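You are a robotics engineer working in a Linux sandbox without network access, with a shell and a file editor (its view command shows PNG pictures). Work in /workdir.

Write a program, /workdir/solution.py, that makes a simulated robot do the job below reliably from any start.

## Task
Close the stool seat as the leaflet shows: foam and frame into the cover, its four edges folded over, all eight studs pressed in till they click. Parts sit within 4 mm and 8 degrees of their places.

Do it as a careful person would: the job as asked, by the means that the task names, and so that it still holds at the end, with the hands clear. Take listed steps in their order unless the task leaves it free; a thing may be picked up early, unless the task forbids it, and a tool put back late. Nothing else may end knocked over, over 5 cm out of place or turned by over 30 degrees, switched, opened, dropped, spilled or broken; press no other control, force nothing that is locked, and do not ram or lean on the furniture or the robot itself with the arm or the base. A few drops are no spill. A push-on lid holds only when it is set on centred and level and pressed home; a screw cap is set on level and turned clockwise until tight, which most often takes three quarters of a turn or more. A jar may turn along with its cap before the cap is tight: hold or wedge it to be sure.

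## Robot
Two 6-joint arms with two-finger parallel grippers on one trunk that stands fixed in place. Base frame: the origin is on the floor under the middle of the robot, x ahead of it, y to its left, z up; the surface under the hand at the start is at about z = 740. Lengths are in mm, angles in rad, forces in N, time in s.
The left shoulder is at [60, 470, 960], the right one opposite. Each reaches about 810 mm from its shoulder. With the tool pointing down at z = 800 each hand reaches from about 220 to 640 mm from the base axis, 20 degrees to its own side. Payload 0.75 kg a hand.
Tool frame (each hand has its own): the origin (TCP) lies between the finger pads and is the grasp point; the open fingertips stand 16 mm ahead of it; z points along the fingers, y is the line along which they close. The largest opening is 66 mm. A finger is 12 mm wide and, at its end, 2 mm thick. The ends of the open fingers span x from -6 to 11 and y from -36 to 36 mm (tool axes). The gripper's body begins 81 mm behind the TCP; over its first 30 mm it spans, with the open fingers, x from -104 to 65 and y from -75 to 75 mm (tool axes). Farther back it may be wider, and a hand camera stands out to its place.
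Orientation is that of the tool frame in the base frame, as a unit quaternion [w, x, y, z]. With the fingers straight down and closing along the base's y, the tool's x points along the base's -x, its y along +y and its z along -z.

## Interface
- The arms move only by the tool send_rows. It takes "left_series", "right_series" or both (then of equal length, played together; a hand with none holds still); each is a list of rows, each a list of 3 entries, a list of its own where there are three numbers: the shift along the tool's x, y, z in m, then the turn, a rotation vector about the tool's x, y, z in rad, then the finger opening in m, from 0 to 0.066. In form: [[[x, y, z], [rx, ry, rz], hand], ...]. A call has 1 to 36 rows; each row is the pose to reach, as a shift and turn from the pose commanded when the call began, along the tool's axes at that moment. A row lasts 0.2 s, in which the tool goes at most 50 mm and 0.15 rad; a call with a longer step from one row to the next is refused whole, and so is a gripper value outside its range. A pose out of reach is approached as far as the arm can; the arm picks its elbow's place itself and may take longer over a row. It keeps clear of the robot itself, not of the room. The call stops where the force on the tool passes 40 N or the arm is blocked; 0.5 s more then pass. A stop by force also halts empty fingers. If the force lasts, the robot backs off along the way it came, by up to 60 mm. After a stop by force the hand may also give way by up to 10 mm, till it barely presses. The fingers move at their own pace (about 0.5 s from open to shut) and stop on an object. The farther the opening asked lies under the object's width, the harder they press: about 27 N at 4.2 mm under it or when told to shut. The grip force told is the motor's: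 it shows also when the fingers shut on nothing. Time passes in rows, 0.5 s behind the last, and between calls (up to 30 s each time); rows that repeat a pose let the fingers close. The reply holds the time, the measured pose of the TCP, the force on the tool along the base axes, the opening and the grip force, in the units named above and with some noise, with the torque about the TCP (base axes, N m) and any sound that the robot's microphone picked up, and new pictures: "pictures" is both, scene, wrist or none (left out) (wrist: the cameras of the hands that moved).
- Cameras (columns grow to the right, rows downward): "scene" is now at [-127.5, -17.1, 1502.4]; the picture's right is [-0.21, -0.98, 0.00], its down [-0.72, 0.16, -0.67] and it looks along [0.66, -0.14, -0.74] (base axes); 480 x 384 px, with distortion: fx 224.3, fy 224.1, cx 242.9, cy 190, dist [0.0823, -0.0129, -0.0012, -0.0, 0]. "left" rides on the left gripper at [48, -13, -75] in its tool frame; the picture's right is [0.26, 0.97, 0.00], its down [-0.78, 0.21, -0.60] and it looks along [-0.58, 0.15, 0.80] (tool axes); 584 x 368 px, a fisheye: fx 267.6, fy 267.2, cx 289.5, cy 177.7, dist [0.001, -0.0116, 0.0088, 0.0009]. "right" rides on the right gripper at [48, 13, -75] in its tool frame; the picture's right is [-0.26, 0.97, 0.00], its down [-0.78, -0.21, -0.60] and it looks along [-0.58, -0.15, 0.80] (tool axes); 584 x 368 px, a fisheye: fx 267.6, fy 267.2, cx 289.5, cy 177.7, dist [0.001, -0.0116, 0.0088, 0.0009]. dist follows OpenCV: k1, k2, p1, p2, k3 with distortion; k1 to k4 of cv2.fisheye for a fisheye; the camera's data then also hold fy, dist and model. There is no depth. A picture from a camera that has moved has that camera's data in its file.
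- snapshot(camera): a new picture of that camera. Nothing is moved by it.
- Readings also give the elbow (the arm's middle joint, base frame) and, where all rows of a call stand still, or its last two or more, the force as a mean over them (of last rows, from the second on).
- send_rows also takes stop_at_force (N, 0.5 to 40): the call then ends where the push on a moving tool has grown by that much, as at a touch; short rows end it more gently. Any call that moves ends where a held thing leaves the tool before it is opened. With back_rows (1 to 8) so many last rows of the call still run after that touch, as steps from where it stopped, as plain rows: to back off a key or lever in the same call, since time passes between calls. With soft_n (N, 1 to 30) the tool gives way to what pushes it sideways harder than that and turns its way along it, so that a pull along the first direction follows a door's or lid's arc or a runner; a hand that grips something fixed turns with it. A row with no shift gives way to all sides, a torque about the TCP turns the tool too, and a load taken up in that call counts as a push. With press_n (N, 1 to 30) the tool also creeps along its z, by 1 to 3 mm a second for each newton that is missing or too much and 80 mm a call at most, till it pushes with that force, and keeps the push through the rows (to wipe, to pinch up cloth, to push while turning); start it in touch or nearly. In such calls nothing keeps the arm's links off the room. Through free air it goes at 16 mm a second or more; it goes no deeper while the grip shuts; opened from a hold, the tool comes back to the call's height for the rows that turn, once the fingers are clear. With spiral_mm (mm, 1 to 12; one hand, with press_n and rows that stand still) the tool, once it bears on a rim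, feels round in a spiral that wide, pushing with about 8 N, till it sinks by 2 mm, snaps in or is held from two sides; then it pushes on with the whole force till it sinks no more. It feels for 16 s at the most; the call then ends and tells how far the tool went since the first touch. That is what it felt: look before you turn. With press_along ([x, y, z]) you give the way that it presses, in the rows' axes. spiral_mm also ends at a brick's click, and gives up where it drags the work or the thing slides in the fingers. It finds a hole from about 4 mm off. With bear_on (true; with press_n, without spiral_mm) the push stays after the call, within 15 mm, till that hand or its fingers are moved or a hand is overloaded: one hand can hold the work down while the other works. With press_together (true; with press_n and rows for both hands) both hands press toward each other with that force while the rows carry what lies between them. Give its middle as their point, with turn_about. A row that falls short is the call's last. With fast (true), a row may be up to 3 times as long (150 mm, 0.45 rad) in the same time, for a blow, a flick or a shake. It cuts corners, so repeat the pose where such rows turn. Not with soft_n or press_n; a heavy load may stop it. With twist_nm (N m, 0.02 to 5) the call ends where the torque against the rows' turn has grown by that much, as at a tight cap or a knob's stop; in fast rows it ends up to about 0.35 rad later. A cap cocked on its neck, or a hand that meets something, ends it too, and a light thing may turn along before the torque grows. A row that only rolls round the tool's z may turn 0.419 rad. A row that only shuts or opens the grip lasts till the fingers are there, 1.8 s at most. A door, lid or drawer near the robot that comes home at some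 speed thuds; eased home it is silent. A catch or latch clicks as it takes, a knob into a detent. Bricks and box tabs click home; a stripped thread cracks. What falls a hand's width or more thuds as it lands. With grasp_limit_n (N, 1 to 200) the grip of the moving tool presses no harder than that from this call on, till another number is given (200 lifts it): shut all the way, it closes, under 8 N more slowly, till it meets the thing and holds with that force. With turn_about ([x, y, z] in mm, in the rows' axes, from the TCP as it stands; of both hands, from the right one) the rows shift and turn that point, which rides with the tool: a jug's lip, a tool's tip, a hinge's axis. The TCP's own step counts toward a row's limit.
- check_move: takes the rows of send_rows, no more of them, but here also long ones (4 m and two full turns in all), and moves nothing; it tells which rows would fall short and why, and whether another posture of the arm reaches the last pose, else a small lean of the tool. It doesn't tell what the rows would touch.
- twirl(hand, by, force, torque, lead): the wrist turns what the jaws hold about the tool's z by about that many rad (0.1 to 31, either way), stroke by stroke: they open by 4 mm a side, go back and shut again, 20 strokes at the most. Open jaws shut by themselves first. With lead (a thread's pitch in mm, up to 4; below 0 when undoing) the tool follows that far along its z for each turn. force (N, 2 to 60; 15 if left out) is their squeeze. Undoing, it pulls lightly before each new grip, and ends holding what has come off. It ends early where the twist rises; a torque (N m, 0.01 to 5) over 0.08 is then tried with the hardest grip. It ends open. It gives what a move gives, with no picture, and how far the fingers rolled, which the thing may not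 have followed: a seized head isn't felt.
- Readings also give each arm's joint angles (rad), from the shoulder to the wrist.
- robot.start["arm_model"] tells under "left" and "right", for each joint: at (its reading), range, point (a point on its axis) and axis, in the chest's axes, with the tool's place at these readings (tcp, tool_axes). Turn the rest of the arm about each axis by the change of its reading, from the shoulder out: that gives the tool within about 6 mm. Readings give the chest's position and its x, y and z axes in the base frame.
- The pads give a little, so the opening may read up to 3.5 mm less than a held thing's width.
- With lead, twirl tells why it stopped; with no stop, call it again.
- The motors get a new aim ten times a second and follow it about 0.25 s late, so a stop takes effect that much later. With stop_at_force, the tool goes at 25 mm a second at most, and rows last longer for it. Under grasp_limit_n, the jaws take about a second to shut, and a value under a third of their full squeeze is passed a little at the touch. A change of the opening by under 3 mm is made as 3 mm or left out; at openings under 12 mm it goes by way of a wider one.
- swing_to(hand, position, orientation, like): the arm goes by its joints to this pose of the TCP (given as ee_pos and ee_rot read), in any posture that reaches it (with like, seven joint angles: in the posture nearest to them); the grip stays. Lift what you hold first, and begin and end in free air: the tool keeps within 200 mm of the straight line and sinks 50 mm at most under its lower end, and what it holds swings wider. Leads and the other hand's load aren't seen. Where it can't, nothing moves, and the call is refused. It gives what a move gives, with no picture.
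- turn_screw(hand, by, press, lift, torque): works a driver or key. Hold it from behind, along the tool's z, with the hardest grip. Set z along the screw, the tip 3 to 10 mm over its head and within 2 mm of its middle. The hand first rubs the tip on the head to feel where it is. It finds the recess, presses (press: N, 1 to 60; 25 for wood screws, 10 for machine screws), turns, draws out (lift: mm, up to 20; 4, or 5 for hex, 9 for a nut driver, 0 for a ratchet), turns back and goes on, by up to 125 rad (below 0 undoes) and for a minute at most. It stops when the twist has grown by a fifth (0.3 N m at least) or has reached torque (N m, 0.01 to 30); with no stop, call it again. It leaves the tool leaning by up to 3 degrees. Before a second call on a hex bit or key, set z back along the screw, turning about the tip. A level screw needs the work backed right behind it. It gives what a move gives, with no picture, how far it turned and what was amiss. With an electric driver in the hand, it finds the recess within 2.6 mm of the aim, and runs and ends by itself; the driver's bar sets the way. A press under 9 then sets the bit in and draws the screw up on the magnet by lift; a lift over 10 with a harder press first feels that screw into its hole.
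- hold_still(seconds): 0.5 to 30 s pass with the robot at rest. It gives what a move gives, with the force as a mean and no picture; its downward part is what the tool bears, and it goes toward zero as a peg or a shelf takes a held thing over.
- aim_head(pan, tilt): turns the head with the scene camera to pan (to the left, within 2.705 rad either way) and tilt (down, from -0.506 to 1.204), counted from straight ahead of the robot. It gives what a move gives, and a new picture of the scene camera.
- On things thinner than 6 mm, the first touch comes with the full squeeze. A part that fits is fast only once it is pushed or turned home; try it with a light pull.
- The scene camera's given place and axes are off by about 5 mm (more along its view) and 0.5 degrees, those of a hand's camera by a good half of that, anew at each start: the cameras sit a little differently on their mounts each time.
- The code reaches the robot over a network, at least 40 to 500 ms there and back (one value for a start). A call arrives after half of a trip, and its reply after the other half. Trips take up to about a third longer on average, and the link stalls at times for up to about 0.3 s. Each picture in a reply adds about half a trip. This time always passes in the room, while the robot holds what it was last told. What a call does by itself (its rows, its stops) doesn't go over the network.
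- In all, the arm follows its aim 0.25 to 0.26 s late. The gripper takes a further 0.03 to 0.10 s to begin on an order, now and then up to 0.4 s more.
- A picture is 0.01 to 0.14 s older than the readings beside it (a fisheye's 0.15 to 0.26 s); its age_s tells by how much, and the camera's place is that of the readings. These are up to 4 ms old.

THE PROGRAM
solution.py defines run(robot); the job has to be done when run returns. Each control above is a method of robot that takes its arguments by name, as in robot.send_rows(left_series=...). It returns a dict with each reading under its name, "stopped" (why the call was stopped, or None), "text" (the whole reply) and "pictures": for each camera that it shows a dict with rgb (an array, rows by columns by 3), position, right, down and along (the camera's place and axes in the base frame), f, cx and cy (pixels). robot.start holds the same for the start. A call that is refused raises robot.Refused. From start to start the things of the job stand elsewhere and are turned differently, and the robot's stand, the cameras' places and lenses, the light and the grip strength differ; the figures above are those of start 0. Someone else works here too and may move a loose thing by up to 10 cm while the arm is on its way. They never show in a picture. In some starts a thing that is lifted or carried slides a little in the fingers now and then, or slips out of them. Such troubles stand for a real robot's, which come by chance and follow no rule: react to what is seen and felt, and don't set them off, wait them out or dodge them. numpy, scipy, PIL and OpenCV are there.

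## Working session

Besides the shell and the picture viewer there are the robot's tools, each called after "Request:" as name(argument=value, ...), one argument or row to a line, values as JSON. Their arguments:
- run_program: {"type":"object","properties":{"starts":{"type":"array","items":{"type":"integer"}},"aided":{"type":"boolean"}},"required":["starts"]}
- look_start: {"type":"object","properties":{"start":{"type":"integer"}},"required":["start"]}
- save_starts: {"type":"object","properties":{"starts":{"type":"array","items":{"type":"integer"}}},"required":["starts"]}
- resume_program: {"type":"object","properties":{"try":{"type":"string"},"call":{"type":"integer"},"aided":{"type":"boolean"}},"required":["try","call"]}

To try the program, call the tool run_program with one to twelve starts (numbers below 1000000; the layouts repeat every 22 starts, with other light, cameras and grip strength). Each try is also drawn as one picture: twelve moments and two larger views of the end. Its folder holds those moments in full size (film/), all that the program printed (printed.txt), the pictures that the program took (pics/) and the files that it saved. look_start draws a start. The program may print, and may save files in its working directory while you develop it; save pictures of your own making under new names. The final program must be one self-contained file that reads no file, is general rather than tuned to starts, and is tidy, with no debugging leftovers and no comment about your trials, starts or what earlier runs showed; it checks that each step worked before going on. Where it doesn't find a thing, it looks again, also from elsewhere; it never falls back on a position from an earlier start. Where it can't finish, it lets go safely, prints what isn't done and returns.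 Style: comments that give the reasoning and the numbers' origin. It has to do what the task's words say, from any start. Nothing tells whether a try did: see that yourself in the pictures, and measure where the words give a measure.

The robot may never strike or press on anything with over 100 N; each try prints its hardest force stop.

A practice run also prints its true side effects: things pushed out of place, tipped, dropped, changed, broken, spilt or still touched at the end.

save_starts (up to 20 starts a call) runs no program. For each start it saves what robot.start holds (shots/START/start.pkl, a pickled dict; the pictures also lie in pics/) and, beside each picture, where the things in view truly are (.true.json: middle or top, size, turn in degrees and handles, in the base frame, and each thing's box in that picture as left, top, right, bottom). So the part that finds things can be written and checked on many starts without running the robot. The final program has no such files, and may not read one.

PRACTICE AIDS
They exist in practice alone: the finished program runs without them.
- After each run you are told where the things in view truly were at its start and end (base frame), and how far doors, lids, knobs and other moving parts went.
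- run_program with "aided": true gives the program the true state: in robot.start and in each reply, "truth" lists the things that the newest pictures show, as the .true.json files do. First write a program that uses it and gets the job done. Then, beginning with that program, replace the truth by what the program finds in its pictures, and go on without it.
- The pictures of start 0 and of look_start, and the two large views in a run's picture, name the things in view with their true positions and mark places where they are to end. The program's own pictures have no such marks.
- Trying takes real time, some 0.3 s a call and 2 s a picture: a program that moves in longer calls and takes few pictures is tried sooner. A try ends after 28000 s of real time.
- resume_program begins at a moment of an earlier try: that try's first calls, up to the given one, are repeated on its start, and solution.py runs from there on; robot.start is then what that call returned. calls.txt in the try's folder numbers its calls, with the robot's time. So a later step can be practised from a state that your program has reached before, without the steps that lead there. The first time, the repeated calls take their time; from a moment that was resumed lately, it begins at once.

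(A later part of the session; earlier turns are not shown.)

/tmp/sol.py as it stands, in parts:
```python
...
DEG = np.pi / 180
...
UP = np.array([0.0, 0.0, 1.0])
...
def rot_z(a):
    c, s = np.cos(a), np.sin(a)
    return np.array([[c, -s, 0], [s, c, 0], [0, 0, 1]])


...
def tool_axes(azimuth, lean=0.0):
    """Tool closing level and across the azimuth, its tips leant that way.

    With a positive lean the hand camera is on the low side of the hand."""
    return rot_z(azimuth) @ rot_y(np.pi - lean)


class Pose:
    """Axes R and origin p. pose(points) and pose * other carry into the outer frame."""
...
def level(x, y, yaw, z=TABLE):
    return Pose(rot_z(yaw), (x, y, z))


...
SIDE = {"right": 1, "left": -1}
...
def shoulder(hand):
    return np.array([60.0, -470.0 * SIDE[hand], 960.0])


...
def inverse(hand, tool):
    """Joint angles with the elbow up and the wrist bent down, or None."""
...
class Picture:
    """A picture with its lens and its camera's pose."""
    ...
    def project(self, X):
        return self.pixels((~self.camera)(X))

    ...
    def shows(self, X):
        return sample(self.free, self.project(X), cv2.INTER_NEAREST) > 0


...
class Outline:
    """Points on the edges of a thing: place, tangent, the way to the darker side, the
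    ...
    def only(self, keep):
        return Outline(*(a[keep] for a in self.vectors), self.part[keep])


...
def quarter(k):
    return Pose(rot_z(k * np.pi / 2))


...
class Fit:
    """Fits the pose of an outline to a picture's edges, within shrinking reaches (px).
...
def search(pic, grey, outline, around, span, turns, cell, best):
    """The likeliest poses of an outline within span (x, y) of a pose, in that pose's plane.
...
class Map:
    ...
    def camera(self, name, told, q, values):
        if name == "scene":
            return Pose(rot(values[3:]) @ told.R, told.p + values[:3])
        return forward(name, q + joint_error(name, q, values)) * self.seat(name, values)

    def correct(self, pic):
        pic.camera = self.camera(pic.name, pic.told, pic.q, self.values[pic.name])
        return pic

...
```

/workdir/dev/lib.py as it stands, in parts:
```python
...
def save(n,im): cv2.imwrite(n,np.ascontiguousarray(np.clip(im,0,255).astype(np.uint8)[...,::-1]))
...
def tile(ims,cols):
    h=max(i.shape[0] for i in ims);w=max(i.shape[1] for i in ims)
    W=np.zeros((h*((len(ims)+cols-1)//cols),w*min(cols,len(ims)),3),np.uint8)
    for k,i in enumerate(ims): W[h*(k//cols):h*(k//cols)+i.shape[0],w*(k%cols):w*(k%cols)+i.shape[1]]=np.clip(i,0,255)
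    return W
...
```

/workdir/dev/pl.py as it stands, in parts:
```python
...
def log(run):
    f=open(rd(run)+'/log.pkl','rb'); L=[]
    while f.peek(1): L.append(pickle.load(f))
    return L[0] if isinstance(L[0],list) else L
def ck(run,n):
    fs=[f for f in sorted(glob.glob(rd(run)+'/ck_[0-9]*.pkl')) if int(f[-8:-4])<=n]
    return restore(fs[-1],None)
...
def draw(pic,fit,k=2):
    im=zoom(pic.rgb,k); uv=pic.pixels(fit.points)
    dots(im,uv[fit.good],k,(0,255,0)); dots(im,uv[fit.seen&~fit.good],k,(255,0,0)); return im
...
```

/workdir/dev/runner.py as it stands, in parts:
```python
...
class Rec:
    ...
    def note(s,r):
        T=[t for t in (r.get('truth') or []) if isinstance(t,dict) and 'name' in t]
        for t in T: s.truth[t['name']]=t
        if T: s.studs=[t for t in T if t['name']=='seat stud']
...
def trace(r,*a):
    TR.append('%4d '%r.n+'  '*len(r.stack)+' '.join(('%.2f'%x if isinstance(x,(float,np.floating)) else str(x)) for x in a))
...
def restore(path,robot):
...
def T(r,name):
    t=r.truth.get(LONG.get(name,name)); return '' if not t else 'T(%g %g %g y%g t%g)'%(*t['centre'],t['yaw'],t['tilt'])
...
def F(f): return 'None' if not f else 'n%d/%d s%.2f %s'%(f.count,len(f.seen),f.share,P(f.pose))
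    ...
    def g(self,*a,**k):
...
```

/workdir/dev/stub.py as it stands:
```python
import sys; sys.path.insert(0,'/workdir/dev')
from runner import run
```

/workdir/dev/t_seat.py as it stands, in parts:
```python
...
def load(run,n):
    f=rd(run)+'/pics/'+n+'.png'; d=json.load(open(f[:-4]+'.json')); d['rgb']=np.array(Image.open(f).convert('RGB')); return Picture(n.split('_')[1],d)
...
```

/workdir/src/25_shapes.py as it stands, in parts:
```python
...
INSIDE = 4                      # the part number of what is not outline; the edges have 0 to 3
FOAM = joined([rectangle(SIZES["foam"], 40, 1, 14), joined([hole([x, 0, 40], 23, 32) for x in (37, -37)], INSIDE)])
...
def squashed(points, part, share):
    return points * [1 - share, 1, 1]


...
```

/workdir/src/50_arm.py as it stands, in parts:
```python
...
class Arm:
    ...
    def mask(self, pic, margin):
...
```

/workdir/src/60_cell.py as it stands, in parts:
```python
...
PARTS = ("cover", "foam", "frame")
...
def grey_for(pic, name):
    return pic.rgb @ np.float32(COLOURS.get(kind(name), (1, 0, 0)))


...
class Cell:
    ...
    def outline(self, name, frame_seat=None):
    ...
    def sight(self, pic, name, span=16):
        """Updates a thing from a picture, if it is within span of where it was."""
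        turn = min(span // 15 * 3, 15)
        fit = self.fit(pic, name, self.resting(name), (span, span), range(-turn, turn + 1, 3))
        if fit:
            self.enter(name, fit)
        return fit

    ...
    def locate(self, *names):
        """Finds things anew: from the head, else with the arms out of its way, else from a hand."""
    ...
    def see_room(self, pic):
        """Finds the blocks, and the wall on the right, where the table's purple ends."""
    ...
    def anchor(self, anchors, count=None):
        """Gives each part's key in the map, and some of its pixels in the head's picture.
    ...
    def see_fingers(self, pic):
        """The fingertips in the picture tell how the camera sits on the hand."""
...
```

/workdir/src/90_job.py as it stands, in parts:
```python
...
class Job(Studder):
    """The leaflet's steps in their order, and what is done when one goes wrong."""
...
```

```bash
cd /workdir && cat > dev/t_foam.py <<'E'
from pl import *
import re
for f in sorted(glob.glob('/workdir/runs/0[6-8]*/trace.txt')):
    L=open(f).read().split('\n'); name=None; out=[]; g=None; cov=None
    for l in L:
        m=re.search(r'put_in (foam|frame)$',l)
        if m: name=m.group(1)
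        if name!='foam': continue
        m=re.search(r'(\d+) +grip -> (\w+) 0 (\S+)',l)
        if m: g=(int(m.group(1)),m.group(2),float(m.group(3)))
        m=re.search(r'sight -> cover .*T\((\S+) (\S+) (\S+) y(\S+)',l)
        if m: cov=np.array(list(map(float,m.groups())))
        m=re.search(r'(\d+) +see_load -> .*T\((\S+) (\S+) (\S+) y(\S+) t(\S+)\) rel\((\S+) (\S+) (\S+)',l)
        if m and cov is not None:
            v=list(map(float,m.groups()))
            d=rot_z((cov[3]%180)*DEG).T@(np.array(v[1:4])-cov[:3])
            out.append((int(v[0]),v[6]-d[0],v[7]-d[1],v[8]))
    if not out or g is None: continue
    try: LL=log(f.split('/')[3])
    except Exception as e: continue
    gaps={e['n']:e['reply'].get(g[1]+'_finger_gap') for e in LL if g[0]<=e['n']<=out[-1][0]}
    gs=[v for v in gaps.values() if v is not None]
    o=[x for x in out if 45<x[3]<70]
    if gs and o: print(f.split('/')[3],g[1],'gap %.1f -> %.1f'%(gs[0],gs[-1]),'err x %.1f y %.1f'%o[-1][1:3])
E
cd dev && python3 t_foam.py | sort -k6 -n | awk '{print}' | head -90
```

```text
068_start83 left gap 23.9 -> 13.9 err x -0.7 y 0.6
071_start43 left gap 23.9 -> 13.9 err x -0.5 y 1.6
064_start47 left gap 24.5 -> 14.0 err x 0.9 y 0.2
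065_start58 left gap 24.1 -> 14.0 err x 0.3 y -0.0
065_start61 left gap 24.4 -> 14.0 err x -0.8 y 0.0
068_start85 left gap 24.3 -> 14.0 err x -0.1 y 0.6
071_start21 left gap 24.1 -> 14.0 err x -1.5 y 0.2
061_start31 left gap 24.3 -> 14.1 err x -1.3 y 1.3
064_start49 left gap 23.9 -> 14.1 err x -0.7 y 0.8
065_start56 left gap 24.5 -> 14.1 err x -0.1 y 1.0
065_start57 left gap 24.6 -> 14.1 err x -0.0 y 0.7
065_start59 left gap 25.5 -> 14.1 err x -0.4 y 1.0
065_start63 left gap 24.1 -> 14.1 err x 0.6 y 0.7
067_start69 left gap 24.6 -> 14.1 err x 1.0 y -0.1
067_start77 left gap 25.5 -> 14.1 err x 0.1 y -0.7
068_start92 left gap 23.9 -> 14.1 err x 0.0 y 1.1
071_start65 left gap 24.3 -> 14.1 err x -0.2 y 0.6
061_start32 left gap 24.5 -> 14.2 err x 0.4 y 0.4
064_start53 left gap 24.6 -> 14.2 err x -0.1 y 1.2
065_start55 left gap 24.2 -> 14.2 err x 1.3 y -1.0
067_start68 left gap 24.3 -> 14.2 err x -0.7 y 0.6
067_start74 left gap 25.3 -> 14.2 err x 0.6 y 0.1
067_start79 left gap 24.6 -> 14.2 err x -1.5 y 1.0
068_start80 left gap 24.5 -> 14.2 err x -0.9 y 0.2
061_start13 left gap 24.3 -> 14.3 err x -0.9 y -0.1
061_start14 left gap 26.0 -> 14.3 err x -0.0 y 1.0
061_start23 left gap 24.6 -> 14.3 err x -1.1 y 1.1
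067_start72 left gap 24.4 -> 14.3 err x -0.5 y 0.1
068_start89 left gap 25.4 -> 14.3 err x 0.0 y 0.9
061_start24 left gap 25.9 -> 14.4 err x 0.0 y 0.6
061_start39 left gap 25.4 -> 14.4 err x -0.9 y 0.4
061_start41 left gap 25.0 -> 14.4 err x -0.0 y -0.1
064_start45 left gap 25.7 -> 14.4 err x 0.4 y 1.4
064_start46 left gap 25.5 -> 14.4 err x -1.0 y 1.2
064_start51 left gap 25.7 -> 14.4 err x -1.2 y 1.2
068_start91 left gap 24.6 -> 14.4 err x -0.3 y 0.1
065_start62 left gap 25.4 -> 14.5 err x -0.3 y 0.5
068_start81 left gap 26.2 -> 14.5 err x 1.1 y 0.9
068_start93 left gap 25.8 -> 14.5 err x -0.8 y 0.7
085_start251 left gap 25.3 -> 14.5 err x 0.1 y 0.9
067_start71 left gap 25.7 -> 14.6 err x 0.4 y -0.4
067_start75 left gap 25.5 -> 14.6 err x -1.1 y 1.5
075_start215 left gap 25.9 -> 14.7 err x 1.1 y 0.3
061_start26 left gap 26.0 -> 14.8 err x -0.7 y 1.8
065_start54 left gap 25.5 -> 14.8 err x 0.3 y 1.1
067_start73 left gap 26.9 -> 14.8 err x 0.2 y 1.1
067_start78 left gap 26.1 -> 14.8 err x -0.3 y 0.5
068_start90 left gap 26.4 -> 14.8 err x -0.3 y 1.4
068_start84 left gap 26.5 -> 15.0 err x 0.3 y 0.2
064_start50 left gap 26.2 -> 15.2 err x 0.3 y 0.0
067_start70 left gap 27.0 -> 15.2 err x 0.4 y 0.9
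061_start29 left gap 25.9 -> 15.4 err x 0.2 y 0.4
065_start60 left gap 26.7 -> 15.4 err x 0.4 y -1.1
068_start88 left gap 26.6 -> 15.4 err x -0.1 y 0.6
061_start5 left gap 26.7 -> 15.6 err x -1.9 y 1.0
065_start66 left gap 24.8 -> 15.7 err x -0.1 y 0.5
064_start52 left gap 26.8 -> 15.8 err x 1.8 y 0.8
061_start18 left gap 26.6 -> 16.1 err x -0.0 y 1.3
068_start82 left gap 24.6 -> 16.2 err x -0.3 y -0.2
067_start76 left gap 27.6 -> 16.4 err x -1.4 y 0.4
```

```bash
cd /workdir && cat src/30_map.py; sed -n 1,45p src/20_edges.py; grep -n "def look" -A32 src/50_arm.py; grep -n "def read_joints" -A6 src/10_geometry.py; grep -n "def inverse" -A22 src/10_geometry.py; ls shots | tr '\n' ' '
```

```text
# ---------------------------------------------------------------- self-calibration

# The readings are off by a steady angle in each joint (most in the wrist), by a
# little sag under the hand's weight, and by the camera's seat on the hand. These
# are the sizes to expect: 6 offsets, 4 sags (rad per m of lever), 3 + 3 for the seat.
ARM_SPREAD = np.r_[np.array([2, 1, 1, 3, 2, 3]) * DEG, np.array([0.5, 0.5, 4, 2]) * DEG,
                   [4.0] * 3, [0.4 * DEG] * 3]
SCENE_SPREAD = np.r_[[6.0] * 3, [0.5 * DEG] * 3]
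THING_SPREAD = np.array([40.0, 40.0, 0.3])
SLACK = np.r_[[0.4] * 3, [0.1 * DEG] * 3]       # what this model leaves unexplained


def joint_error(hand, q, values):
    error = values[:6].copy()
    error[1:5] -= values[6:10] * jacobian(hand, q)[2, 1:5] / 1000
    return error


class Sighting:
    """Where a camera saw a thing on the table, or its own fingers (key None), and how surely."""

    def __init__(self, pic, fit, key):
        self.name, self.told, self.q = pic.name, pic.told, pic.q
        self.keys = (pic.name,) if key is None else (pic.name, key)
        self.relative, self.at, self.trust = fit.relative, None, 1.0
        X, across = fit.points[fit.good], fit.across[fit.good]
        uv = pic.pixels(X)
        slope = np.array([((pic.pixels(X + 0.01 * e) - uv) * across).sum(1) / 0.01
                          for e in np.eye(3)]).T
        J = np.c_[slope, np.cross(X, slope), np.ones(len(X))]
        miss = ((uv - fit.uv[fit.good]) * across).sum(1)
        # Neighbouring edge points err together, so each counts as 0.5 px only.
        doubt = np.linalg.inv(J.T @ J / 0.25 + np.diag(np.r_[[50.0] * 3, [0.3] * 3, 0.3] ** -2))
        self.best = -(doubt @ J.T @ miss / 0.25)[:6]
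        self.weight = np.linalg.inv(np.linalg.cholesky(doubt[:6, :6] + np.diag(SLACK**2)))

    def misses(self, chart, values):
        if len(self.keys) == 1:
            expected = ~chart.seat(self.name, values)
        else:
            expected = ~chart.camera(self.name, self.told, self.q, values[:-3]) * level(*values[-3:])
        miss = expected * ~self.relative
        return self.weight @ (np.r_[miss.p, rot_vector(miss.R)] - self.best)


class Map:
    """Estimates the arms' errors, the cameras' seats and the things' poses together.

    Each sighting ties a camera to a thing; all are solved by least squares."""

    def __init__(self, start):
        self.values, self.priors, self.seats, self.sightings = {}, {}, {}, []
        self.add("scene", np.zeros(6), SCENE_SPREAD)
        for hand in SIDE:
            self.add(hand, np.zeros(16), ARM_SPREAD)
            camera = Picture(hand, start["pictures"][hand]).told
            self.seats[hand] = ~forward(hand, read_joints(start, hand)) * camera

    def add(self, key, values, spread):
        self.values[key] = np.array(values, float)
        self.priors[key] = np.array(values, float), np.array(spread, float)

    def true_joints(self, hand, q):
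        return q + joint_error(hand, q, self.values[hand])

    def read_joints(self, hand, q):
        return q - joint_error(hand, q - self.values[hand][:6], self.values[hand])

    def seat(self, hand, values=None):
        """The camera's pose in tool axes."""
        values = self.values[hand] if values is None else values
        return Pose(rot(values[13:16]) @ self.seats[hand].R, self.seats[hand].p + values[10:13])

    def camera(self, name, told, q, values):
        if name == "scene":
            return Pose(rot(values[3:]) @ told.R, told.p + values[:3])
        return forward(name, q + joint_error(name, q, values)) * self.seat(name, values)

    def correct(self, pic):
        pic.camera = self.camera(pic.name, pic.told, pic.q, self.values[pic.name])
        return pic

    def note(self, pic, fit, key=None):
        if key is not None and key not in self.values:
            self.add(key, [*fit.pose.p[:2], fit.pose.yaw], THING_SPREAD)
        self.sightings.append(Sighting(pic, fit, key))
        self.solve()
        self.correct(pic)

    def forget_since(self, count):
        del self.sightings[count:]
        self.solve()

    def solve(self):
        """Gauss-Newton steps. A sighting's slopes are taken anew only when its values have moved."""
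        keys = list(self.values)
        ends = np.cumsum([len(self.values[k]) for k in keys])
        where = {k: np.arange(e - len(self.values[k]), e) for k, e in zip(keys, ends)}
        prior, spread = (np.concatenate([self.priors[k][i] for k in keys]) for i in (0, 1))
        x = np.concatenate([self.values[k] for k in keys])
        for _ in range(6):
            H, g = np.diag(spread ** -2.0), (x - prior) / spread**2
            for s in self.sightings:
                i = np.concatenate([where[k] for k in s.keys])
                if s.at is None or np.abs((x[i] - s.at) / spread[i]).max() > 0.15:
                    s.at, s.r = x[i], s.misses(self, x[i])
                    steps = spread[i] * 1e-4
                    s.J = np.array([s.misses(self, x[i] + e) - s.r
                                    for e in np.diag(steps)]).T / steps
                    r = s.r
                else:                                   # a sighting far off counts less
                    r = s.r + s.J @ (x[i] - s.at)
                    s.trust = 1 / (1 + r @ r / 40)
                H[np.ix_(i, i)] += s.trust * s.J.T @ s.J
                g[i] += s.trust * s.J.T @ r
            x = x - np.linalg.solve(H, g)
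        for k in keys:
            self.values[k] = x[where[k]]


# ---------------------------------------------------------------- fitting outlines to pictures

class Outline:
    """Points on the edges of a thing: place, tangent, the way to the darker side, the
    normal of the face that has to be seen for the edge to count, and a part's number."""

    def __init__(self, points, tangents, darker, normals, part=-1):
        self.points, self.tangents, self.darker, self.normals = self.vectors = [
            np.broadcast_to(np.asarray(a, float), np.shape(points))
            for a in (points, tangents, darker, normals)]
        self.part = np.broadcast_to(part, len(points))

    def moved(self, pose):
        return Outline(pose(self.points), *(a @ pose.R.T for a in self.vectors[1:]), self.part)

    def only(self, keep):
        return Outline(*(a[keep] for a in self.vectors), self.part[keep])


def joined(outlines, part=None):
    outlines = list(outlines)
    return Outline(*(np.vstack(a) for a in zip(*(o.vectors for o in outlines))),
                   np.concatenate([o.part for o in outlines]) if part is None else part)


def quarter(k):
    return Pose(rot_z(k * np.pi / 2))


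def line(a, b, darker, normal=UP, step=6.0, inset=3.0):
    a, b = np.array(a, float), np.array(b, float)
    length = np.linalg.norm(b - a)
    s = np.linspace(inset, length - inset, max(2, int(length / step)))
    return Outline(a + s[:, None] * unit(b - a), unit(b - a), darker, normal)


def rectangle(half, z, darker, inset, normal=UP):
    """darker is +1 for outside and -1 for inside; the normal is that of the side at +x."""
    return joined(line([half[k % 2], -half[1 - k % 2], z], [half[k % 2], half[1 - k % 2], z],
                       [darker, 0, 0], normal, inset=inset).moved(quarter(k)) for k in range(4))


def hole(centre, radius, count, normal=UP):
    out = np.array([heading(a) for a in np.arange(count) * 2 * np.pi / count])
    return Outline(out * radius + centre, np.cross(UP, out), -out, normal)
194:    def look(self, margin=4):
195-        """A picture from the hand at rest, with the fingers masked."""
196-        self.send([self.aim] * 2, pictures="wrist")
197-        pic = Picture(self.hand, self.reply["pictures"][self.hand])
198-        pic.q, pic.gap = self.read, self.width
199-        return self.mask(self.map.correct(pic), margin)
200-
201-    def mask(self, pic, margin):
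202-        pic.free = np.zeros_like(pic.free)
203-        cv2.circle(pic.free, tuple(int(c) for c in pic.c), 272, 1, -1)      # the fisheye's disc
204-        for hull in finger_hulls(pic.gap):
205-            edges = np.concatenate([np.linspace(a, b, 5) for a, b in itertools.combinations(hull, 2)])
206-            uv = pic.pixels((~self.map.seat(self.hand))(edges))
207-            cv2.fillConvexPoly(pic.free, cv2.convexHull(np.round(uv).astype(np.int32)), 0)
208-        pic.free = cv2.erode(pic.free, cv2.getStructuringElement(cv2.MORPH_ELLIPSE, (2 * margin + 1,) * 2))
209-        return pic
210-
211-
183:def read_joints(reply, hand):
184-    """The joint readings (0.09 degree steps), refined by the finer TCP reading."""
185-    q = np.delete(np.array(reply[hand + "_joint angles"], float), 2)
186-    J = jacobian(hand, q)[:3]
187-    miss = np.array(reply[hand + "_ee_pos"]) - forward(hand, q).p
188-    return q + J.T @ np.linalg.solve(J @ J.T + 1e4 * np.eye(3), miss)
189-
167:def inverse(hand, tool):
168-    """Joint angles with the elbow up and the wrist bent down, or None."""
169-    s = SIDE[hand]
170-    w = tool.p - tool.R[:, 2] * HAND - shoulder(hand)
171-    d = np.linalg.norm(w)
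172-    if not 100 < d < UPPER_ARM + FOREARM - 0.5:
173-        return None
174-    yaw, slope = np.arctan2(w[1], w[0]), np.arccos(w[2] / d)
175-    upper = slope - np.arccos((UPPER_ARM**2 + d * d - FOREARM**2) / (2 * UPPER_ARM * d))
176-    fore = slope + np.arccos((FOREARM**2 + d * d - UPPER_ARM**2) / (2 * FOREARM * d))
177-    M = (rot_z(yaw) @ rot_y(fore)).T @ tool.R
178-    return np.array([s * yaw, upper - UPPER_BEND, fore - upper + UPPER_BEND,
179-                     s * np.arctan2(M[1, 2], M[0, 2]), np.arccos(np.clip(M[2, 2], -1, 1)),
180-                     s * np.arctan2(M[2, 1], -M[2, 0])])
181-
182-
183-def read_joints(reply, hand):
184-    """The joint readings (0.09 degree steps), refined by the finer TCP reading."""
185-    q = np.delete(np.array(reply[hand + "_joint angles"], float), 2)
186-    J = jacobian(hand, q)[:3]
187-    miss = np.array(reply[hand + "_ee_pos"]) - forward(hand, q).p
188-    return q + J.T @ np.linalg.solve(J @ J.T + 1e4 * np.eye(3), miss)
189-
0 1 10 11 12 13 14 15 16 17 18 19 2 21 3 4 43 5 6 65 7 8 9 
```

Request:
save_starts(
  starts=[251],
)

```text
shots/251: start.pkl, pics/000_scene.true.json, pics/000_right.true.json, pics/000_left.true.json
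```

```bash
cd /workdir && grep -n "^class Picture" -A22 src/*.py | cut -d- -f3- | head -30; cat > dev/t_251.py <<'E'
from pl import *
from PIL import Image
import os
RUN='/workdir/runs/084_start251/pics/'
start=pickle.load(open('/workdir/shots/251/start.pkl','rb'))
class R0: pass
r=R0(); r.start=start; r.Refused=Exception
c=Job(r)
def raw(n):
    f=glob.glob(RUN+'%03d_*.png'%n)[0]; h=os.path.basename(f)[4:-4]
    d=json.load(open(f[:-4]+'.json')); d['rgb']=np.array(Image.open(f).convert('RGB')); return h,d
def pic(n,margin=4):
    h,d=raw(n); p=Picture(h,d)
    if h!='scene':
        p.q=inverse(h,p.told*~c.map.seats[h]); p.gap=66.; c.arms[h].read=p.q
        return c.arms[h].mask(c.map.correct(p),margin)
    return c.map.correct(p)
def parked():
    for a in c.arms.values(): a.read=inverse(a.hand,Pose(tool_axes(0),[330,-440*SIDE[a.hand],1010]))
def survey(first,right,mid,left,last):
    parked(); cur=[first]; c.overview=lambda:pic(cur[0])
    c.see_room(c.locate(*PARTS,'leaflet')); anchors=c.anchor({})
    for hand,ns,nxt in (('left',left,last),('right',right,mid))[::-1]:
        arm=c.arms[hand]; keys={n:k for n,(k,_) in anchors.items()}; fingers=0
        near=sorted(PARTS,key=lambda name:np.linalg.norm(c.things[name].p-shoulder(hand)))[:2]
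        for k,n in enumerate(ns):
            p=pic(n); fingers+=fingers<2 and c.see_fingers(p)
            for name in near:
                arm.mask(p,5 if fingers else 20)
                if p.shows(c.things[name](c.outline(name).points)).mean()>0.45:
                    span,turn=(60,12) if k<3 else (24,6)
                    fit=c.fit(p,name,level(*c.map.values[keys[name]]),(span,span),range(-turn,turn+1,3),3)
                    ok=fit and fit.count>0.3*len(fit.seen)
                    if ok: c.map.note(p,fit,keys[name]); c.things[name]=level(*c.map.values[keys[name]])
                    print(hand,n,name,F(fit),bool(ok),fingers)
        parked(); cur[0]=nxt; anchors=c.anchor(anchors,len(c.map.sightings))
    c.see_room(c.locate(*PARTS,'leaflet'))
if __name__=='__main__':
    survey(8,[11,14,17,19,23,25,28,31],34,[36,39,42,45,48,51,54,57],60)
    for k,v in c.map.values.items(): print(k,np.r_[v[:10]/DEG,v[10:13],v[13:]/DEG] if k in SIDE else v)
    print([round(s.trust,2) for s in c.map.sightings])
    del c.overview; c.robot=None
    for a in c.arms.values(): a.robot=None
    pickle.dump((c,0),open('/workdir/dev/c251.pkl','wb'))
    c2=ck('085_start251',999)
    for k,v in c2.map.values.items(): print(k,np.r_[v[:10]/DEG,v[10:13],v[13:]/DEG] if k in SIDE else v)
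E
cd dev && python3 t_251.py
```

```text
src/10_geometry.py:199:class Picture:
    """A picture with its lens and its camera's pose."""

    def __init__(self, name, data):
        self.name = name
        self.rgb = np.asarray(data["rgb"], np.float32)
        # Brightness plus tint (the table's purple, the webbing's green): the grey studs
        # are dark in this, while their shadows keep the colour of what they fall on.
        red, green, blue = np.moveaxis(cv2.GaussianBlur(self.rgb, (0, 0), 0.7), 2, 0)
        tint = np.minimum(np.abs((red + blue) / 2 - green) / (green + 30), 0.15)
        self.vivid = 0.5 * (self.rgb.max(2) + np.ptp(self.rgb, axis=2)) + 650 * tint
        self.fisheye = data["model"] == "fisheye"
        self.f = np.array([data["f"], data["fy"]])
        self.c = np.array([data["cx"], data["cy"]])
        self.k = np.array(data["dist"], float)
        u, _, v = np.linalg.svd(np.array([data["right"], data["down"], data["along"]]).T)
        self.camera = self.told = Pose(u @ v, data["position"])
        self.q = self.gap = None                            # of the hand that took it
        self.free = np.ones(self.rgb.shape[:2], np.uint8)   # 0 where the robot hides the room

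    def pixels(self, X):
        """Pixels of points given in the camera's axes."""
        k = self.k
right 11 cover n153/274 s0.99 (401.9 -87.3 742.4 y87.4 t2.1) True 1
right 14 cover n127/274 s1.00 (389.4 -88.0 740.4 y88.4 t0.5) True 2
right 17 frame n262/334 s1.00 (404.5 -420.7 742.2 y1.4 t0.3) True 2
right 17 cover n134/274 s0.98 (389.0 -95.3 741.9 y88.0 t0.8) True 2
right 19 frame n205/334 s1.00 (403.9 -422.2 740.1 y1.2 t0.1) True 2
right 19 cover None False 2
right 23 frame n226/334 s1.00 (405.5 -423.2 739.6 y1.4 t0.2) True 2
right 25 cover n135/274 s0.95 (388.3 -89.3 739.0 y87.7 t0.2) True 2
right 28 frame n124/264 s0.95 (405.4 -422.6 740.1 y1.1 t0.3) True 2
right 28 cover n144/274 s0.90 (386.9 -89.1 739.9 y87.8 t0.1) True 2
right 31 frame n239/334 s1.00 (405.2 -422.7 740.9 y1.2 t0.2) True 2
left 36 foam n165/234 s1.00 (368.8 314.5 738.5 y-1.7 t2.9) True 1
left 39 cover n156/274 s0.93 (403.3 -90.7 738.5 y87.0 t0.4) True 2
left 42 cover n121/274 s0.97 (397.6 -97.1 740.3 y86.8 t0.1) True 2
left 45 cover n149/274 s0.97 (396.9 -96.8 739.4 y86.7 t0.3) True 2
left 48 foam n169/234 s0.99 (380.2 298.8 739.6 y0.4 t0.2) True 2
left 51 foam n176/234 s0.99 (380.8 295.5 740.2 y0.4 t0.0) True 2
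left 54 cover n128/274 s0.97 (396.0 -97.2 739.9 y86.7 t0.1) True 2
left 57 foam n164/234 s0.99 (379.8 297.2 739.3 y0.5 t0.3) True 2
left 57 cover n181/274 s0.90 (394.5 -94.9 738.5 y86.9 t0.1) True 2
scene [ 5.89 -0.27 -0.72  0.    0.01 -0.02]
right [-1.11 -0.07  0.43  1.48  0.67 -1.05 -0.52 -0.68  0.28 -0.72  2.51  2.41 -3.49 -0.07 -0.02 -0.01]
left [-0.6  -0.08  0.05  2.84 -1.53  0.52 -0.23  0.22 -0.78  0.48  0.24 -1.09  3.47  0.04 -0.26 -0.5 ]
('cover', 3) [395.88 -96.74   1.52]
('foam', 4) [379.92 296.76   0.01]
('frame', 5) [ 406.32 -430.61    0.  ]
[np.float64(0.77), np.float64(0.86), np.float64(0.94), np.float64(0.97), np.float64(0.88), np.float64(0.97), np.float64(0.94), np.float64(0.87), np.float64(0.69), np.float64(0.85), np.float64(0.83), np.float64(0.68), np.float64(0.95), np.float64(0.95), np.float64(0.86), np.float64(0.9), np.float64(0.91), np.float64(0.9), np.float64(0.9), np.float64(0.78), np.float64(0.94), np.float64(0.93), np.float64(0.98), np.float64(0.94), np.float64(0.94), np.float64(0.85)]
scene [ 6.32  0.31 -0.59  0.    0.01 -0.02]
right [-1.11 -0.24  0.57  1.57  0.58 -1.11 -0.36 -0.68 -0.17 -0.67  2.26  2.84 -3.51  0.03 -0.06  0.04]
left [-0.63 -0.08  0.08  2.78 -1.48  0.61 -0.22  0.1  -0.91  0.35  0.25 -0.93  3.22  0.19 -0.18 -0.43]
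('cover', 3) [396.46 -96.61   1.52]
('foam', 4) [380.07 296.83   0.01]
('frame', 5) [ 406.82 -430.05    0.  ]
```

```bash
cd /workdir/dev && cat > t_251b.py <<'E'
import t_251
from t_251 import *
c=t_251.c=restore('c251.pkl',None)
c.things['foam']=level(379.9,296.8,0.01); parked()
for n in 106,110:
    p=pic(n); print(n,F(c.sight(p,'foam')))
c.things['cover']=level(404,-20,89*DEG); del c.things['foam']
ims=[]
for n in 121,127,132,136,138:
    p=pic(n); fit=c.sight(p,'cover',30); cov=c.things['cover']
    # free fit of the foam, from several guesses
    out=[]
    for y in (-10,-5,0,5):
      for z in {121:(98,104),127:(78,),132:(57,),136:(57,),138:(10,25)}[n]:
        o=Outline(squashed(FOAM.points,None,1-(14.6-1)/28),*FOAM.vectors[1:],FOAM.part)
        foam=cov*Pose(p=(y,0,z))*quarter(2)
        near=(((~foam)(p.camera.p)-o.points)*o.darker).sum(1)>0
        f=Fit(p,grey_for(p,'foam'),o.only(near|(o.part==INSIDE)),foam,(10,6,4,2,2),[6,6,6],[3,3,3],warp=squashed,play=[0.001])
        out.append(f)
    f=max(out,key=lambda f:f.count); print(n,'cover',F(fit),'foam rel',P(~cov*f.pose),f.count,f.good[f.part==INSIDE].sum(),f.x[6:])
    u=p.project(cov.p+50*UP).astype(int); ims.append(draw(p,f,3)[:3*220,3*160:3*450])
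save('/workdir/view/a.png',tile([ims[0],ims[2],ims[3],ims[4]],2))
E
python3 t_251b.py
```

```text
106 n126/234 s0.94 (379.9 296.8 740.3 y0.6 t0.2)
110 n93/234 s0.89 (379.9 296.7 740.5 y0.7 t0.2)
121 cover n170/274 s0.85 (403.4 -20.7 739.4 y89.4 t0.2) foam rel (1.0 5.5 97.0 y179.7 t1.5) 60 28 [-0.04  0.  ]
127 cover n178/274 s0.89 (403.6 -20.9 739.2 y89.4 t0.3) foam rel (-4.3 -0.4 82.2 y178.5 t3.6) 60 26 [-0.36  0.  ]
132 cover n168/274 s0.85 (403.6 -20.7 739.2 y89.4 t0.2) foam rel (5.7 -2.7 48.0 y-179.6 t1.0) 56 23 [0.04 0.  ]
136 cover n167/274 s0.84 (403.4 -21.0 739.3 y89.4 t0.2) foam rel (7.9 -3.8 46.0 y179.8 t0.5) 58 25 [0.16 0.  ]
138 cover n172/274 s0.86 (404.3 -21.8 739.0 y89.4 t0.3) foam rel (-4.9 -3.5 22.1 y-178.9 t8.6) 56 23 [0.07 0.  ]
```

View /workdir/view/a.png

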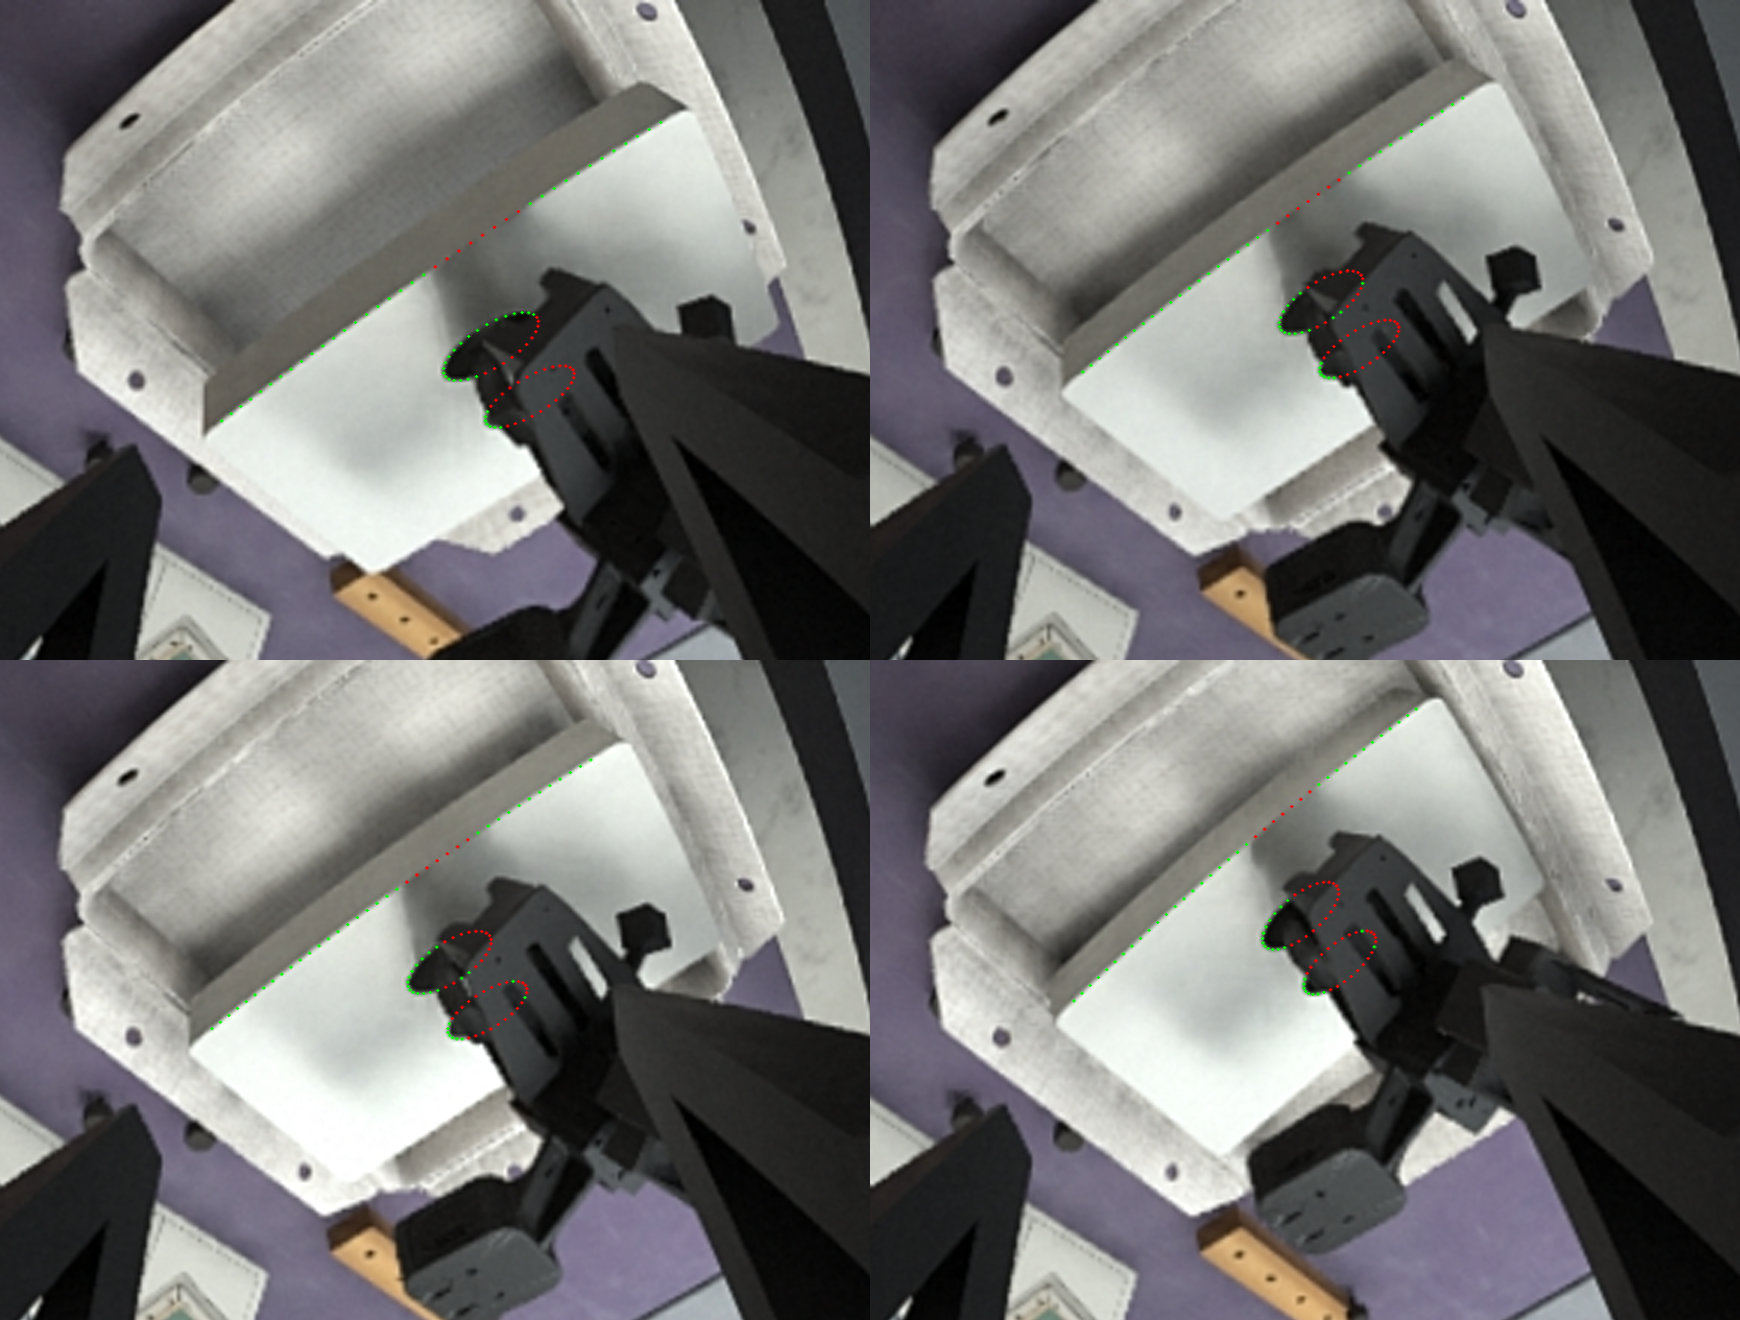

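```bash
cd /workdir && cat > dev/exp.py <<'E'
def experiment(robot):
    s=robot.start
    pickle.dump(s,open('state.pkl','wb'))
    print({k:s[k] for k in s if 'left' in k and ('gap' in k or 'force' in k or 'ee_' in k)})
    r=robot.snapshot(camera='right')
    for t in r.get('truth') or []:
        if isinstance(t,dict) and ('foam' in t.get('name','') or 'sewn' in t.get('name','')): print(t)
E
cp dev/stub.py solution.py
```

```text
(no output)
```

Request:
resume_program(
  try="084_start251",
  call=108,
  aided=true,
)

```text
start 251: the program ran to its end; ended at 257 s after 1 calls; force stops 0; side effects: wseat foam is still touched; picture: runs/088_start251/film.png
truly, at the start (base frame, mm): sewn seat cover middle [395.0, -94.0, 764.0], turned -93.0 degrees; cored foam cushion middle [376.0, 300.0, 760.0], turned 1.0 degrees; webbed stool frame middle [410.0, -427.0, 750.0], turned 1.0 degrees; seat stud middle [601.0, 9.0, 754.0], turned -119.0 degrees; seat stud middle [572.0, 327.0, 762.0], turned 86.0 degrees; seat stud middle [725.0, 311.0, 754.0], turned -6.0 degrees; seat stud middle [654.0, 384.0, 754.0], turned 97.0 degrees; seat stud middle [637.0, -47.0, 754.0], turned -14.0 degrees; seat stud middle [658.0, -346.0, 754.0], turned -41.0 degrees; seat stud middle [584.0, -280.0, 754.0], turned 27.0 degrees; left cover edge middle [402.0, 66.0, 790.0], turned to 132.0 degrees (shut 0.0, open 140.0); front cover edge middle [250.0, -87.0, 790.0], turned to 132.0 degrees (shut 0.0, open 140.0); right cover edge middle [388.0, -254.0, 790.0], turned to 132.0 degrees (shut 0.0, open 140.0); back cover edge middle [540.0, -100.0, 790.0], turned to 132.0 degrees (shut 0.0, open 140.0); stud block middle [596.0, -410.0, 752.0], turned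 -90.0 degrees; stud block middle [596.0, 250.0, 752.0], turned -90.0 degrees
truly, at the end (base frame, mm): sewn seat cover middle [402.0, -17.0, 764.0], turned -90.0 degrees; cored foam cushion middle [403.0, -19.0, 818.0], turned -91.0 degrees; webbed stool frame middle [410.0, -427.0, 750.0], turned 1.0 degrees; seat stud middle [601.0, 9.0, 754.0], turned -119.0 degrees; seat stud middle [725.0, 311.0, 754.0], turned -6.0 degrees; seat stud middle [637.0, -47.0, 754.0], turned -14.0 degrees; seat stud middle [658.0, -346.0, 754.0], turned -41.0 degrees; seat stud middle [584.0, -280.0, 754.0], turned 27.0 degrees; back cover edge middle [547.0, -17.0, 790.0], turned to 132.1 degrees (shut 0.0, open 140.0); front cover edge middle [256.0, -17.0, 790.0], turned to 132.1 degrees (shut 0.0, open 140.0); right cover edge middle [402.0, -178.0, 790.0], turned to 132.1 degrees (shut 0.0, open 140.0); left cover edge middle [402.0, 143.0, 790.0], turned to 132.1 degrees (shut 0.0, open 140.0); stud block middle [596.0, 250.0, 752.0], turned -90.0 degrees; leaflet middle [775.0, -48.0, 873.0], turned -90.0 degrees; stud block middle [596.0, -410.0, 752.0], turned -90.0 degrees
truly, parts that move: left cover edge turns from 0 (shut) to 140 (open) degrees: 132 at the start, 132 to 132.1 on the way, 132.1 at the end; front cover edge turns from 0 (shut) to 140 (open) degrees: 132 at the start, 132 to 132.1 on the way, 132.1 at the end; right cover edge turns from 0 (shut) to 140 (open) degrees: 132 at the start, 132 to 132.1 on the way, 132.1 at the end; back cover edge turns from 0 (shut) to 140 (open) degrees: 132 at the start, 132 to 132.1 on the way, 132.1 at the end
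{'left_ee_pos': [409.0, -18.8, 835.9], 'left_ee_rot': [0.213, 0.022, 0.977, 0.02], 'left_force': [-8.5, 16.3, -0.8], 'left_mean force': [-9.26, 17.08, -0.48], 'left_finger_gap': 14.5, 'left_grasp_force': 29.0}
{'name': 'sewn seat cover', 'centre': [402.0, -17.0, 764.0], 'size': [284.0, 254.0, 49.0], 'yaw': -90.0, 'tilt': 0, 'foot_top_z': [740.0, 789.0]}
{'name': 'cored foam cushion', 'centre': [403.0, -19.0, 818.0], 'size': [270.0, 240.0, 40.0], 'yaw': -91.0, 'tilt': 1, 'foot_top_z': [796.0, 840.0]}
calls 1 pics 1 real 1 s cpu 1
```

```bash
cd /workdir && cp dev/solution_084.py solution.py; grep -c "has not gone right" runs/0[4-8]*/printed.txt | grep -v ":0"; for r in $(grep -l "has not gone right" runs/0[5-8]*/trace.txt); do echo $r; grep -B4 "TROUBLE.*has not gone right" $r | grep "see_load\|sight -> cover\|TROUBLE" | cut -c1-190; done | head -70
```

```text
runs/057_start15/printed.txt:1
runs/057_start2/printed.txt:3
runs/064_start48/printed.txt:1
runs/065_start60/printed.txt:1
runs/065_start67/printed.txt:1
runs/068_start81/printed.txt:2
runs/084_start251/printed.txt:4
runs/084_start252/printed.txt:1
runs/057_start15/trace.txt
 110     sight -> cover n163/208 s1.00 (378.6 -11.7 739.4 y86.8 t0.2)T(377 -10 764 y-93 t0)
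 110   see_load -> n60/71 s0.85 (378.9 -12.0 796.4 y-93.2 t0.4)T(379 -9 814 y-93 t1) rel(-0.4 -0.5 57.0 y-180.0 t0.2) F[ 2.9 -6.8  0.5]
 112     sight -> cover n181/233 s0.96 (378.1 -12.0 738.8 y86.8 t0.2)T(377 -10 764 y-93 t0)
 112   see_load -> n61/68 s0.90 (378.3 -13.9 746.1 y-93.7 t0.7)T(379 -10 764 y-93 t0) rel(-1.9 -0.3 7.3 y179.5 t0.6) F[ 1.2 -1.   6.5]
 112 TROUBLE in put_in the foam has not gone right into the cover
runs/057_start2/trace.txt
 110     sight -> cover n131/208 s0.97 (399.6 3.1 739.6 y86.3 t0.1)T(393 -1 764 y-94 t0)
 110   see_load -> n64/72 s0.89 (399.7 2.7 797.0 y-93.5 t0.6)T(393 0 815 y-94 t1) rel(-0.4 -0.3 57.5 y-179.9 t0.5) F[  8.3 -14.1  -2.6]
 112     sight -> cover n140/221 s0.93 (399.4 2.9 739.5 y86.2 t0.3)T(393 -1 764 y-94 t0)
 112   see_load -> n54/66 s0.82 (399.0 2.6 747.4 y-93.6 t0.3)T(393 1 764 y-94 t0) rel(-0.4 0.4 8.0 y-179.9 t0.3) F[-3.6  4.2  8.9]
 112 TROUBLE in put_in the foam has not gone right into the cover
 133     sight -> cover n152/207 s0.99 (399.8 2.5 738.2 y86.3 t0.0)T(393 -1 764 y-94 t0)
 133   see_load -> n78/85 s0.92 (399.0 2.8 794.3 y-93.4 t0.5)T(394 1 813 y-94 t0) rel(0.2 0.7 56.1 y-179.7 t0.5) F[ 4.5 -8.6 -5.7]
 135     sight -> cover n145/198 s0.99 (400.4 2.3 738.2 y86.2 t0.2)T(393 -1 764 y-94 t0)
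 135   see_load -> n78/85 s0.92 (400.8 2.2 745.9 y-94.0 t0.0)T(393 1 764 y-94 t0) rel(-0.1 -0.4 7.7 y179.8 t0.2) F[-3.4  4.6 12.7]
 135 TROUBLE in put_in the foam has not gone right into the cover
 159     sight -> cover n138/208 s0.99 (399.5 2.4 739.7 y86.3 t0.2)T(393 -1 764 y-94 t0)
 159   see_load -> n58/67 s0.87 (399.0 1.9 797.1 y-93.6 t0.1)T(393 0 815 y-94 t0) rel(-0.6 0.4 57.4 y-179.9 t0.2) F[ 10.4 -16.7  -5.3]
 161     sight -> cover n169/240 s0.97 (399.8 2.2 739.4 y86.3 t0.2)T(393 -1 764 y-94 t0)
 161   see_load -> n55/64 s0.86 (401.0 0.8 746.9 y-93.9 t0.8)T(394 -1 764 y-94 t0) rel(-1.3 -1.3 7.4 y179.8 t0.7) F[-2.4  0.4 10.4]
 161 TROUBLE in put_in the foam has not gone right into the cover
runs/064_start48/trace.txt
 212   see_load -> n246/293 s0.95 (407.9 -53.8 795.1 y95.5 t1.2)T(411 -53 804 y-84 t1) rel(-0.2 0.5 56.1 y-0.3 t0.3) F[  0.    0.  -11.8]
 214     sight -> cover n147/230 s0.93 (408.4 -52.3 739.2 y95.7 t0.9)T(410 -54 764 y-84 t0)
 214   see_load -> n253/294 s0.97 (408.1 -52.4 786.2 y95.6 t0.9)T(410 -52 795 y-84 t1) rel(0.7 0.7 47.0 y-0.1 t0.2) F[-0.5 -0.3  4.1]
 214 TROUBLE in put_in the frame has not gone right into the cover
runs/065_start60/trace.txt
 168   see_load -> n245/291 s0.98 (397.8 -60.1 796.4 y89.3 t1.0)T(405 -63 805 y89 t1) rel(0.3 -0.3 57.6 y-0.3 t0.1) F[-1.  -3.  -3.3]
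 170     sight -> cover n136/214 s0.93 (398.0 -61.0 738.9 y89.6 t0.9)T(404 -65 764 y-90 t0)
 170   see_load -> n239/291 s0.96 (399.3 -57.7 788.1 y89.6 t1.0)T(406 -61 797 y90 t1) rel(2.6 -1.5 49.2 y-0.0 t1.7) F[-0.9  0.9  6.7]
 170 TROUBLE in put_in the frame has not gone right into the cover
runs/065_start67/trace.txt
 147   see_load -> n275/299 s0.95 (404.0 -14.7 797.5 y90.8 t0.7)T(400 -10 806 y-88 t1) rel(0.6 0.3 56.9 y-0.1 t0.6) F[  2.7   4.7 -10.4]
 149     sight -> cover n197/244 s0.98 (403.9 -14.9 740.3 y90.9 t0.2)T(400 -11 764 y-88 t0)
 149   see_load -> n284/299 s0.98 (405.7 -11.8 788.7 y90.9 t1.0)T(402 -8 797 y-88 t1) rel(3.1 -1.7 48.4 y-0.0 t1.0) F[-5.2 -8.9  2.6]
 149 TROUBLE in put_in the frame has not gone right into the cover
runs/068_start81/trace.txt
 119     sight -> cover n148/208 s0.96 (407.4 -7.5 739.5 y89.8 t0.4)T(407 -5 764 y-90 t0)
 119   see_load -> n52/67 s0.78 (407.1 -7.7 797.8 y-90.3 t0.4)T(408 -5 817 y-90 t1) rel(-0.4 -0.0 58.2 y179.9 t0.2) F[ 1.5 -3.1 -4.5]
 121     sight -> cover n158/216 s0.99 (409.2 -9.1 739.6 y89.6 t0.4)T(408 -7 764 y-90 t0)
 121   see_load -> n52/65 s0.80 (405.6 -13.9 756.4 y-90.3 t0.7)T(407 -6 766 y-90 t1) rel(-4.9 3.5 16.9 y-180.0 t0.3) F[-12.3  15.7  24.6]
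 121 TROUBLE in put_in the foam has not gone right into the cover
 187   see_load -> n273/294 s0.96 (408.9 -8.4 796.3 y89.4 t0.4)T(409 -7 805 y90 t0) rel(-0.2 -0.4 56.6 y-0.1 t0.4) F[-5.  -9.5 -3.8]
 189     sight -> cover n184/233 s0.97 (408.6 -8.1 739.6 y89.6 t0.1)T(408 -7 764 y-90 t0)
 189   see_load -> n276/294 s0.97 (411.1 -3.9 789.0 y89.4 t1.1)T(411 -2 798 y90 t1) rel(4.2 -2.4 49.4 y-0.2 t1.0) F[-3.4 -5.4  1. ]
 189 TROUBLE in put_in the frame has not gone right into the cover
```

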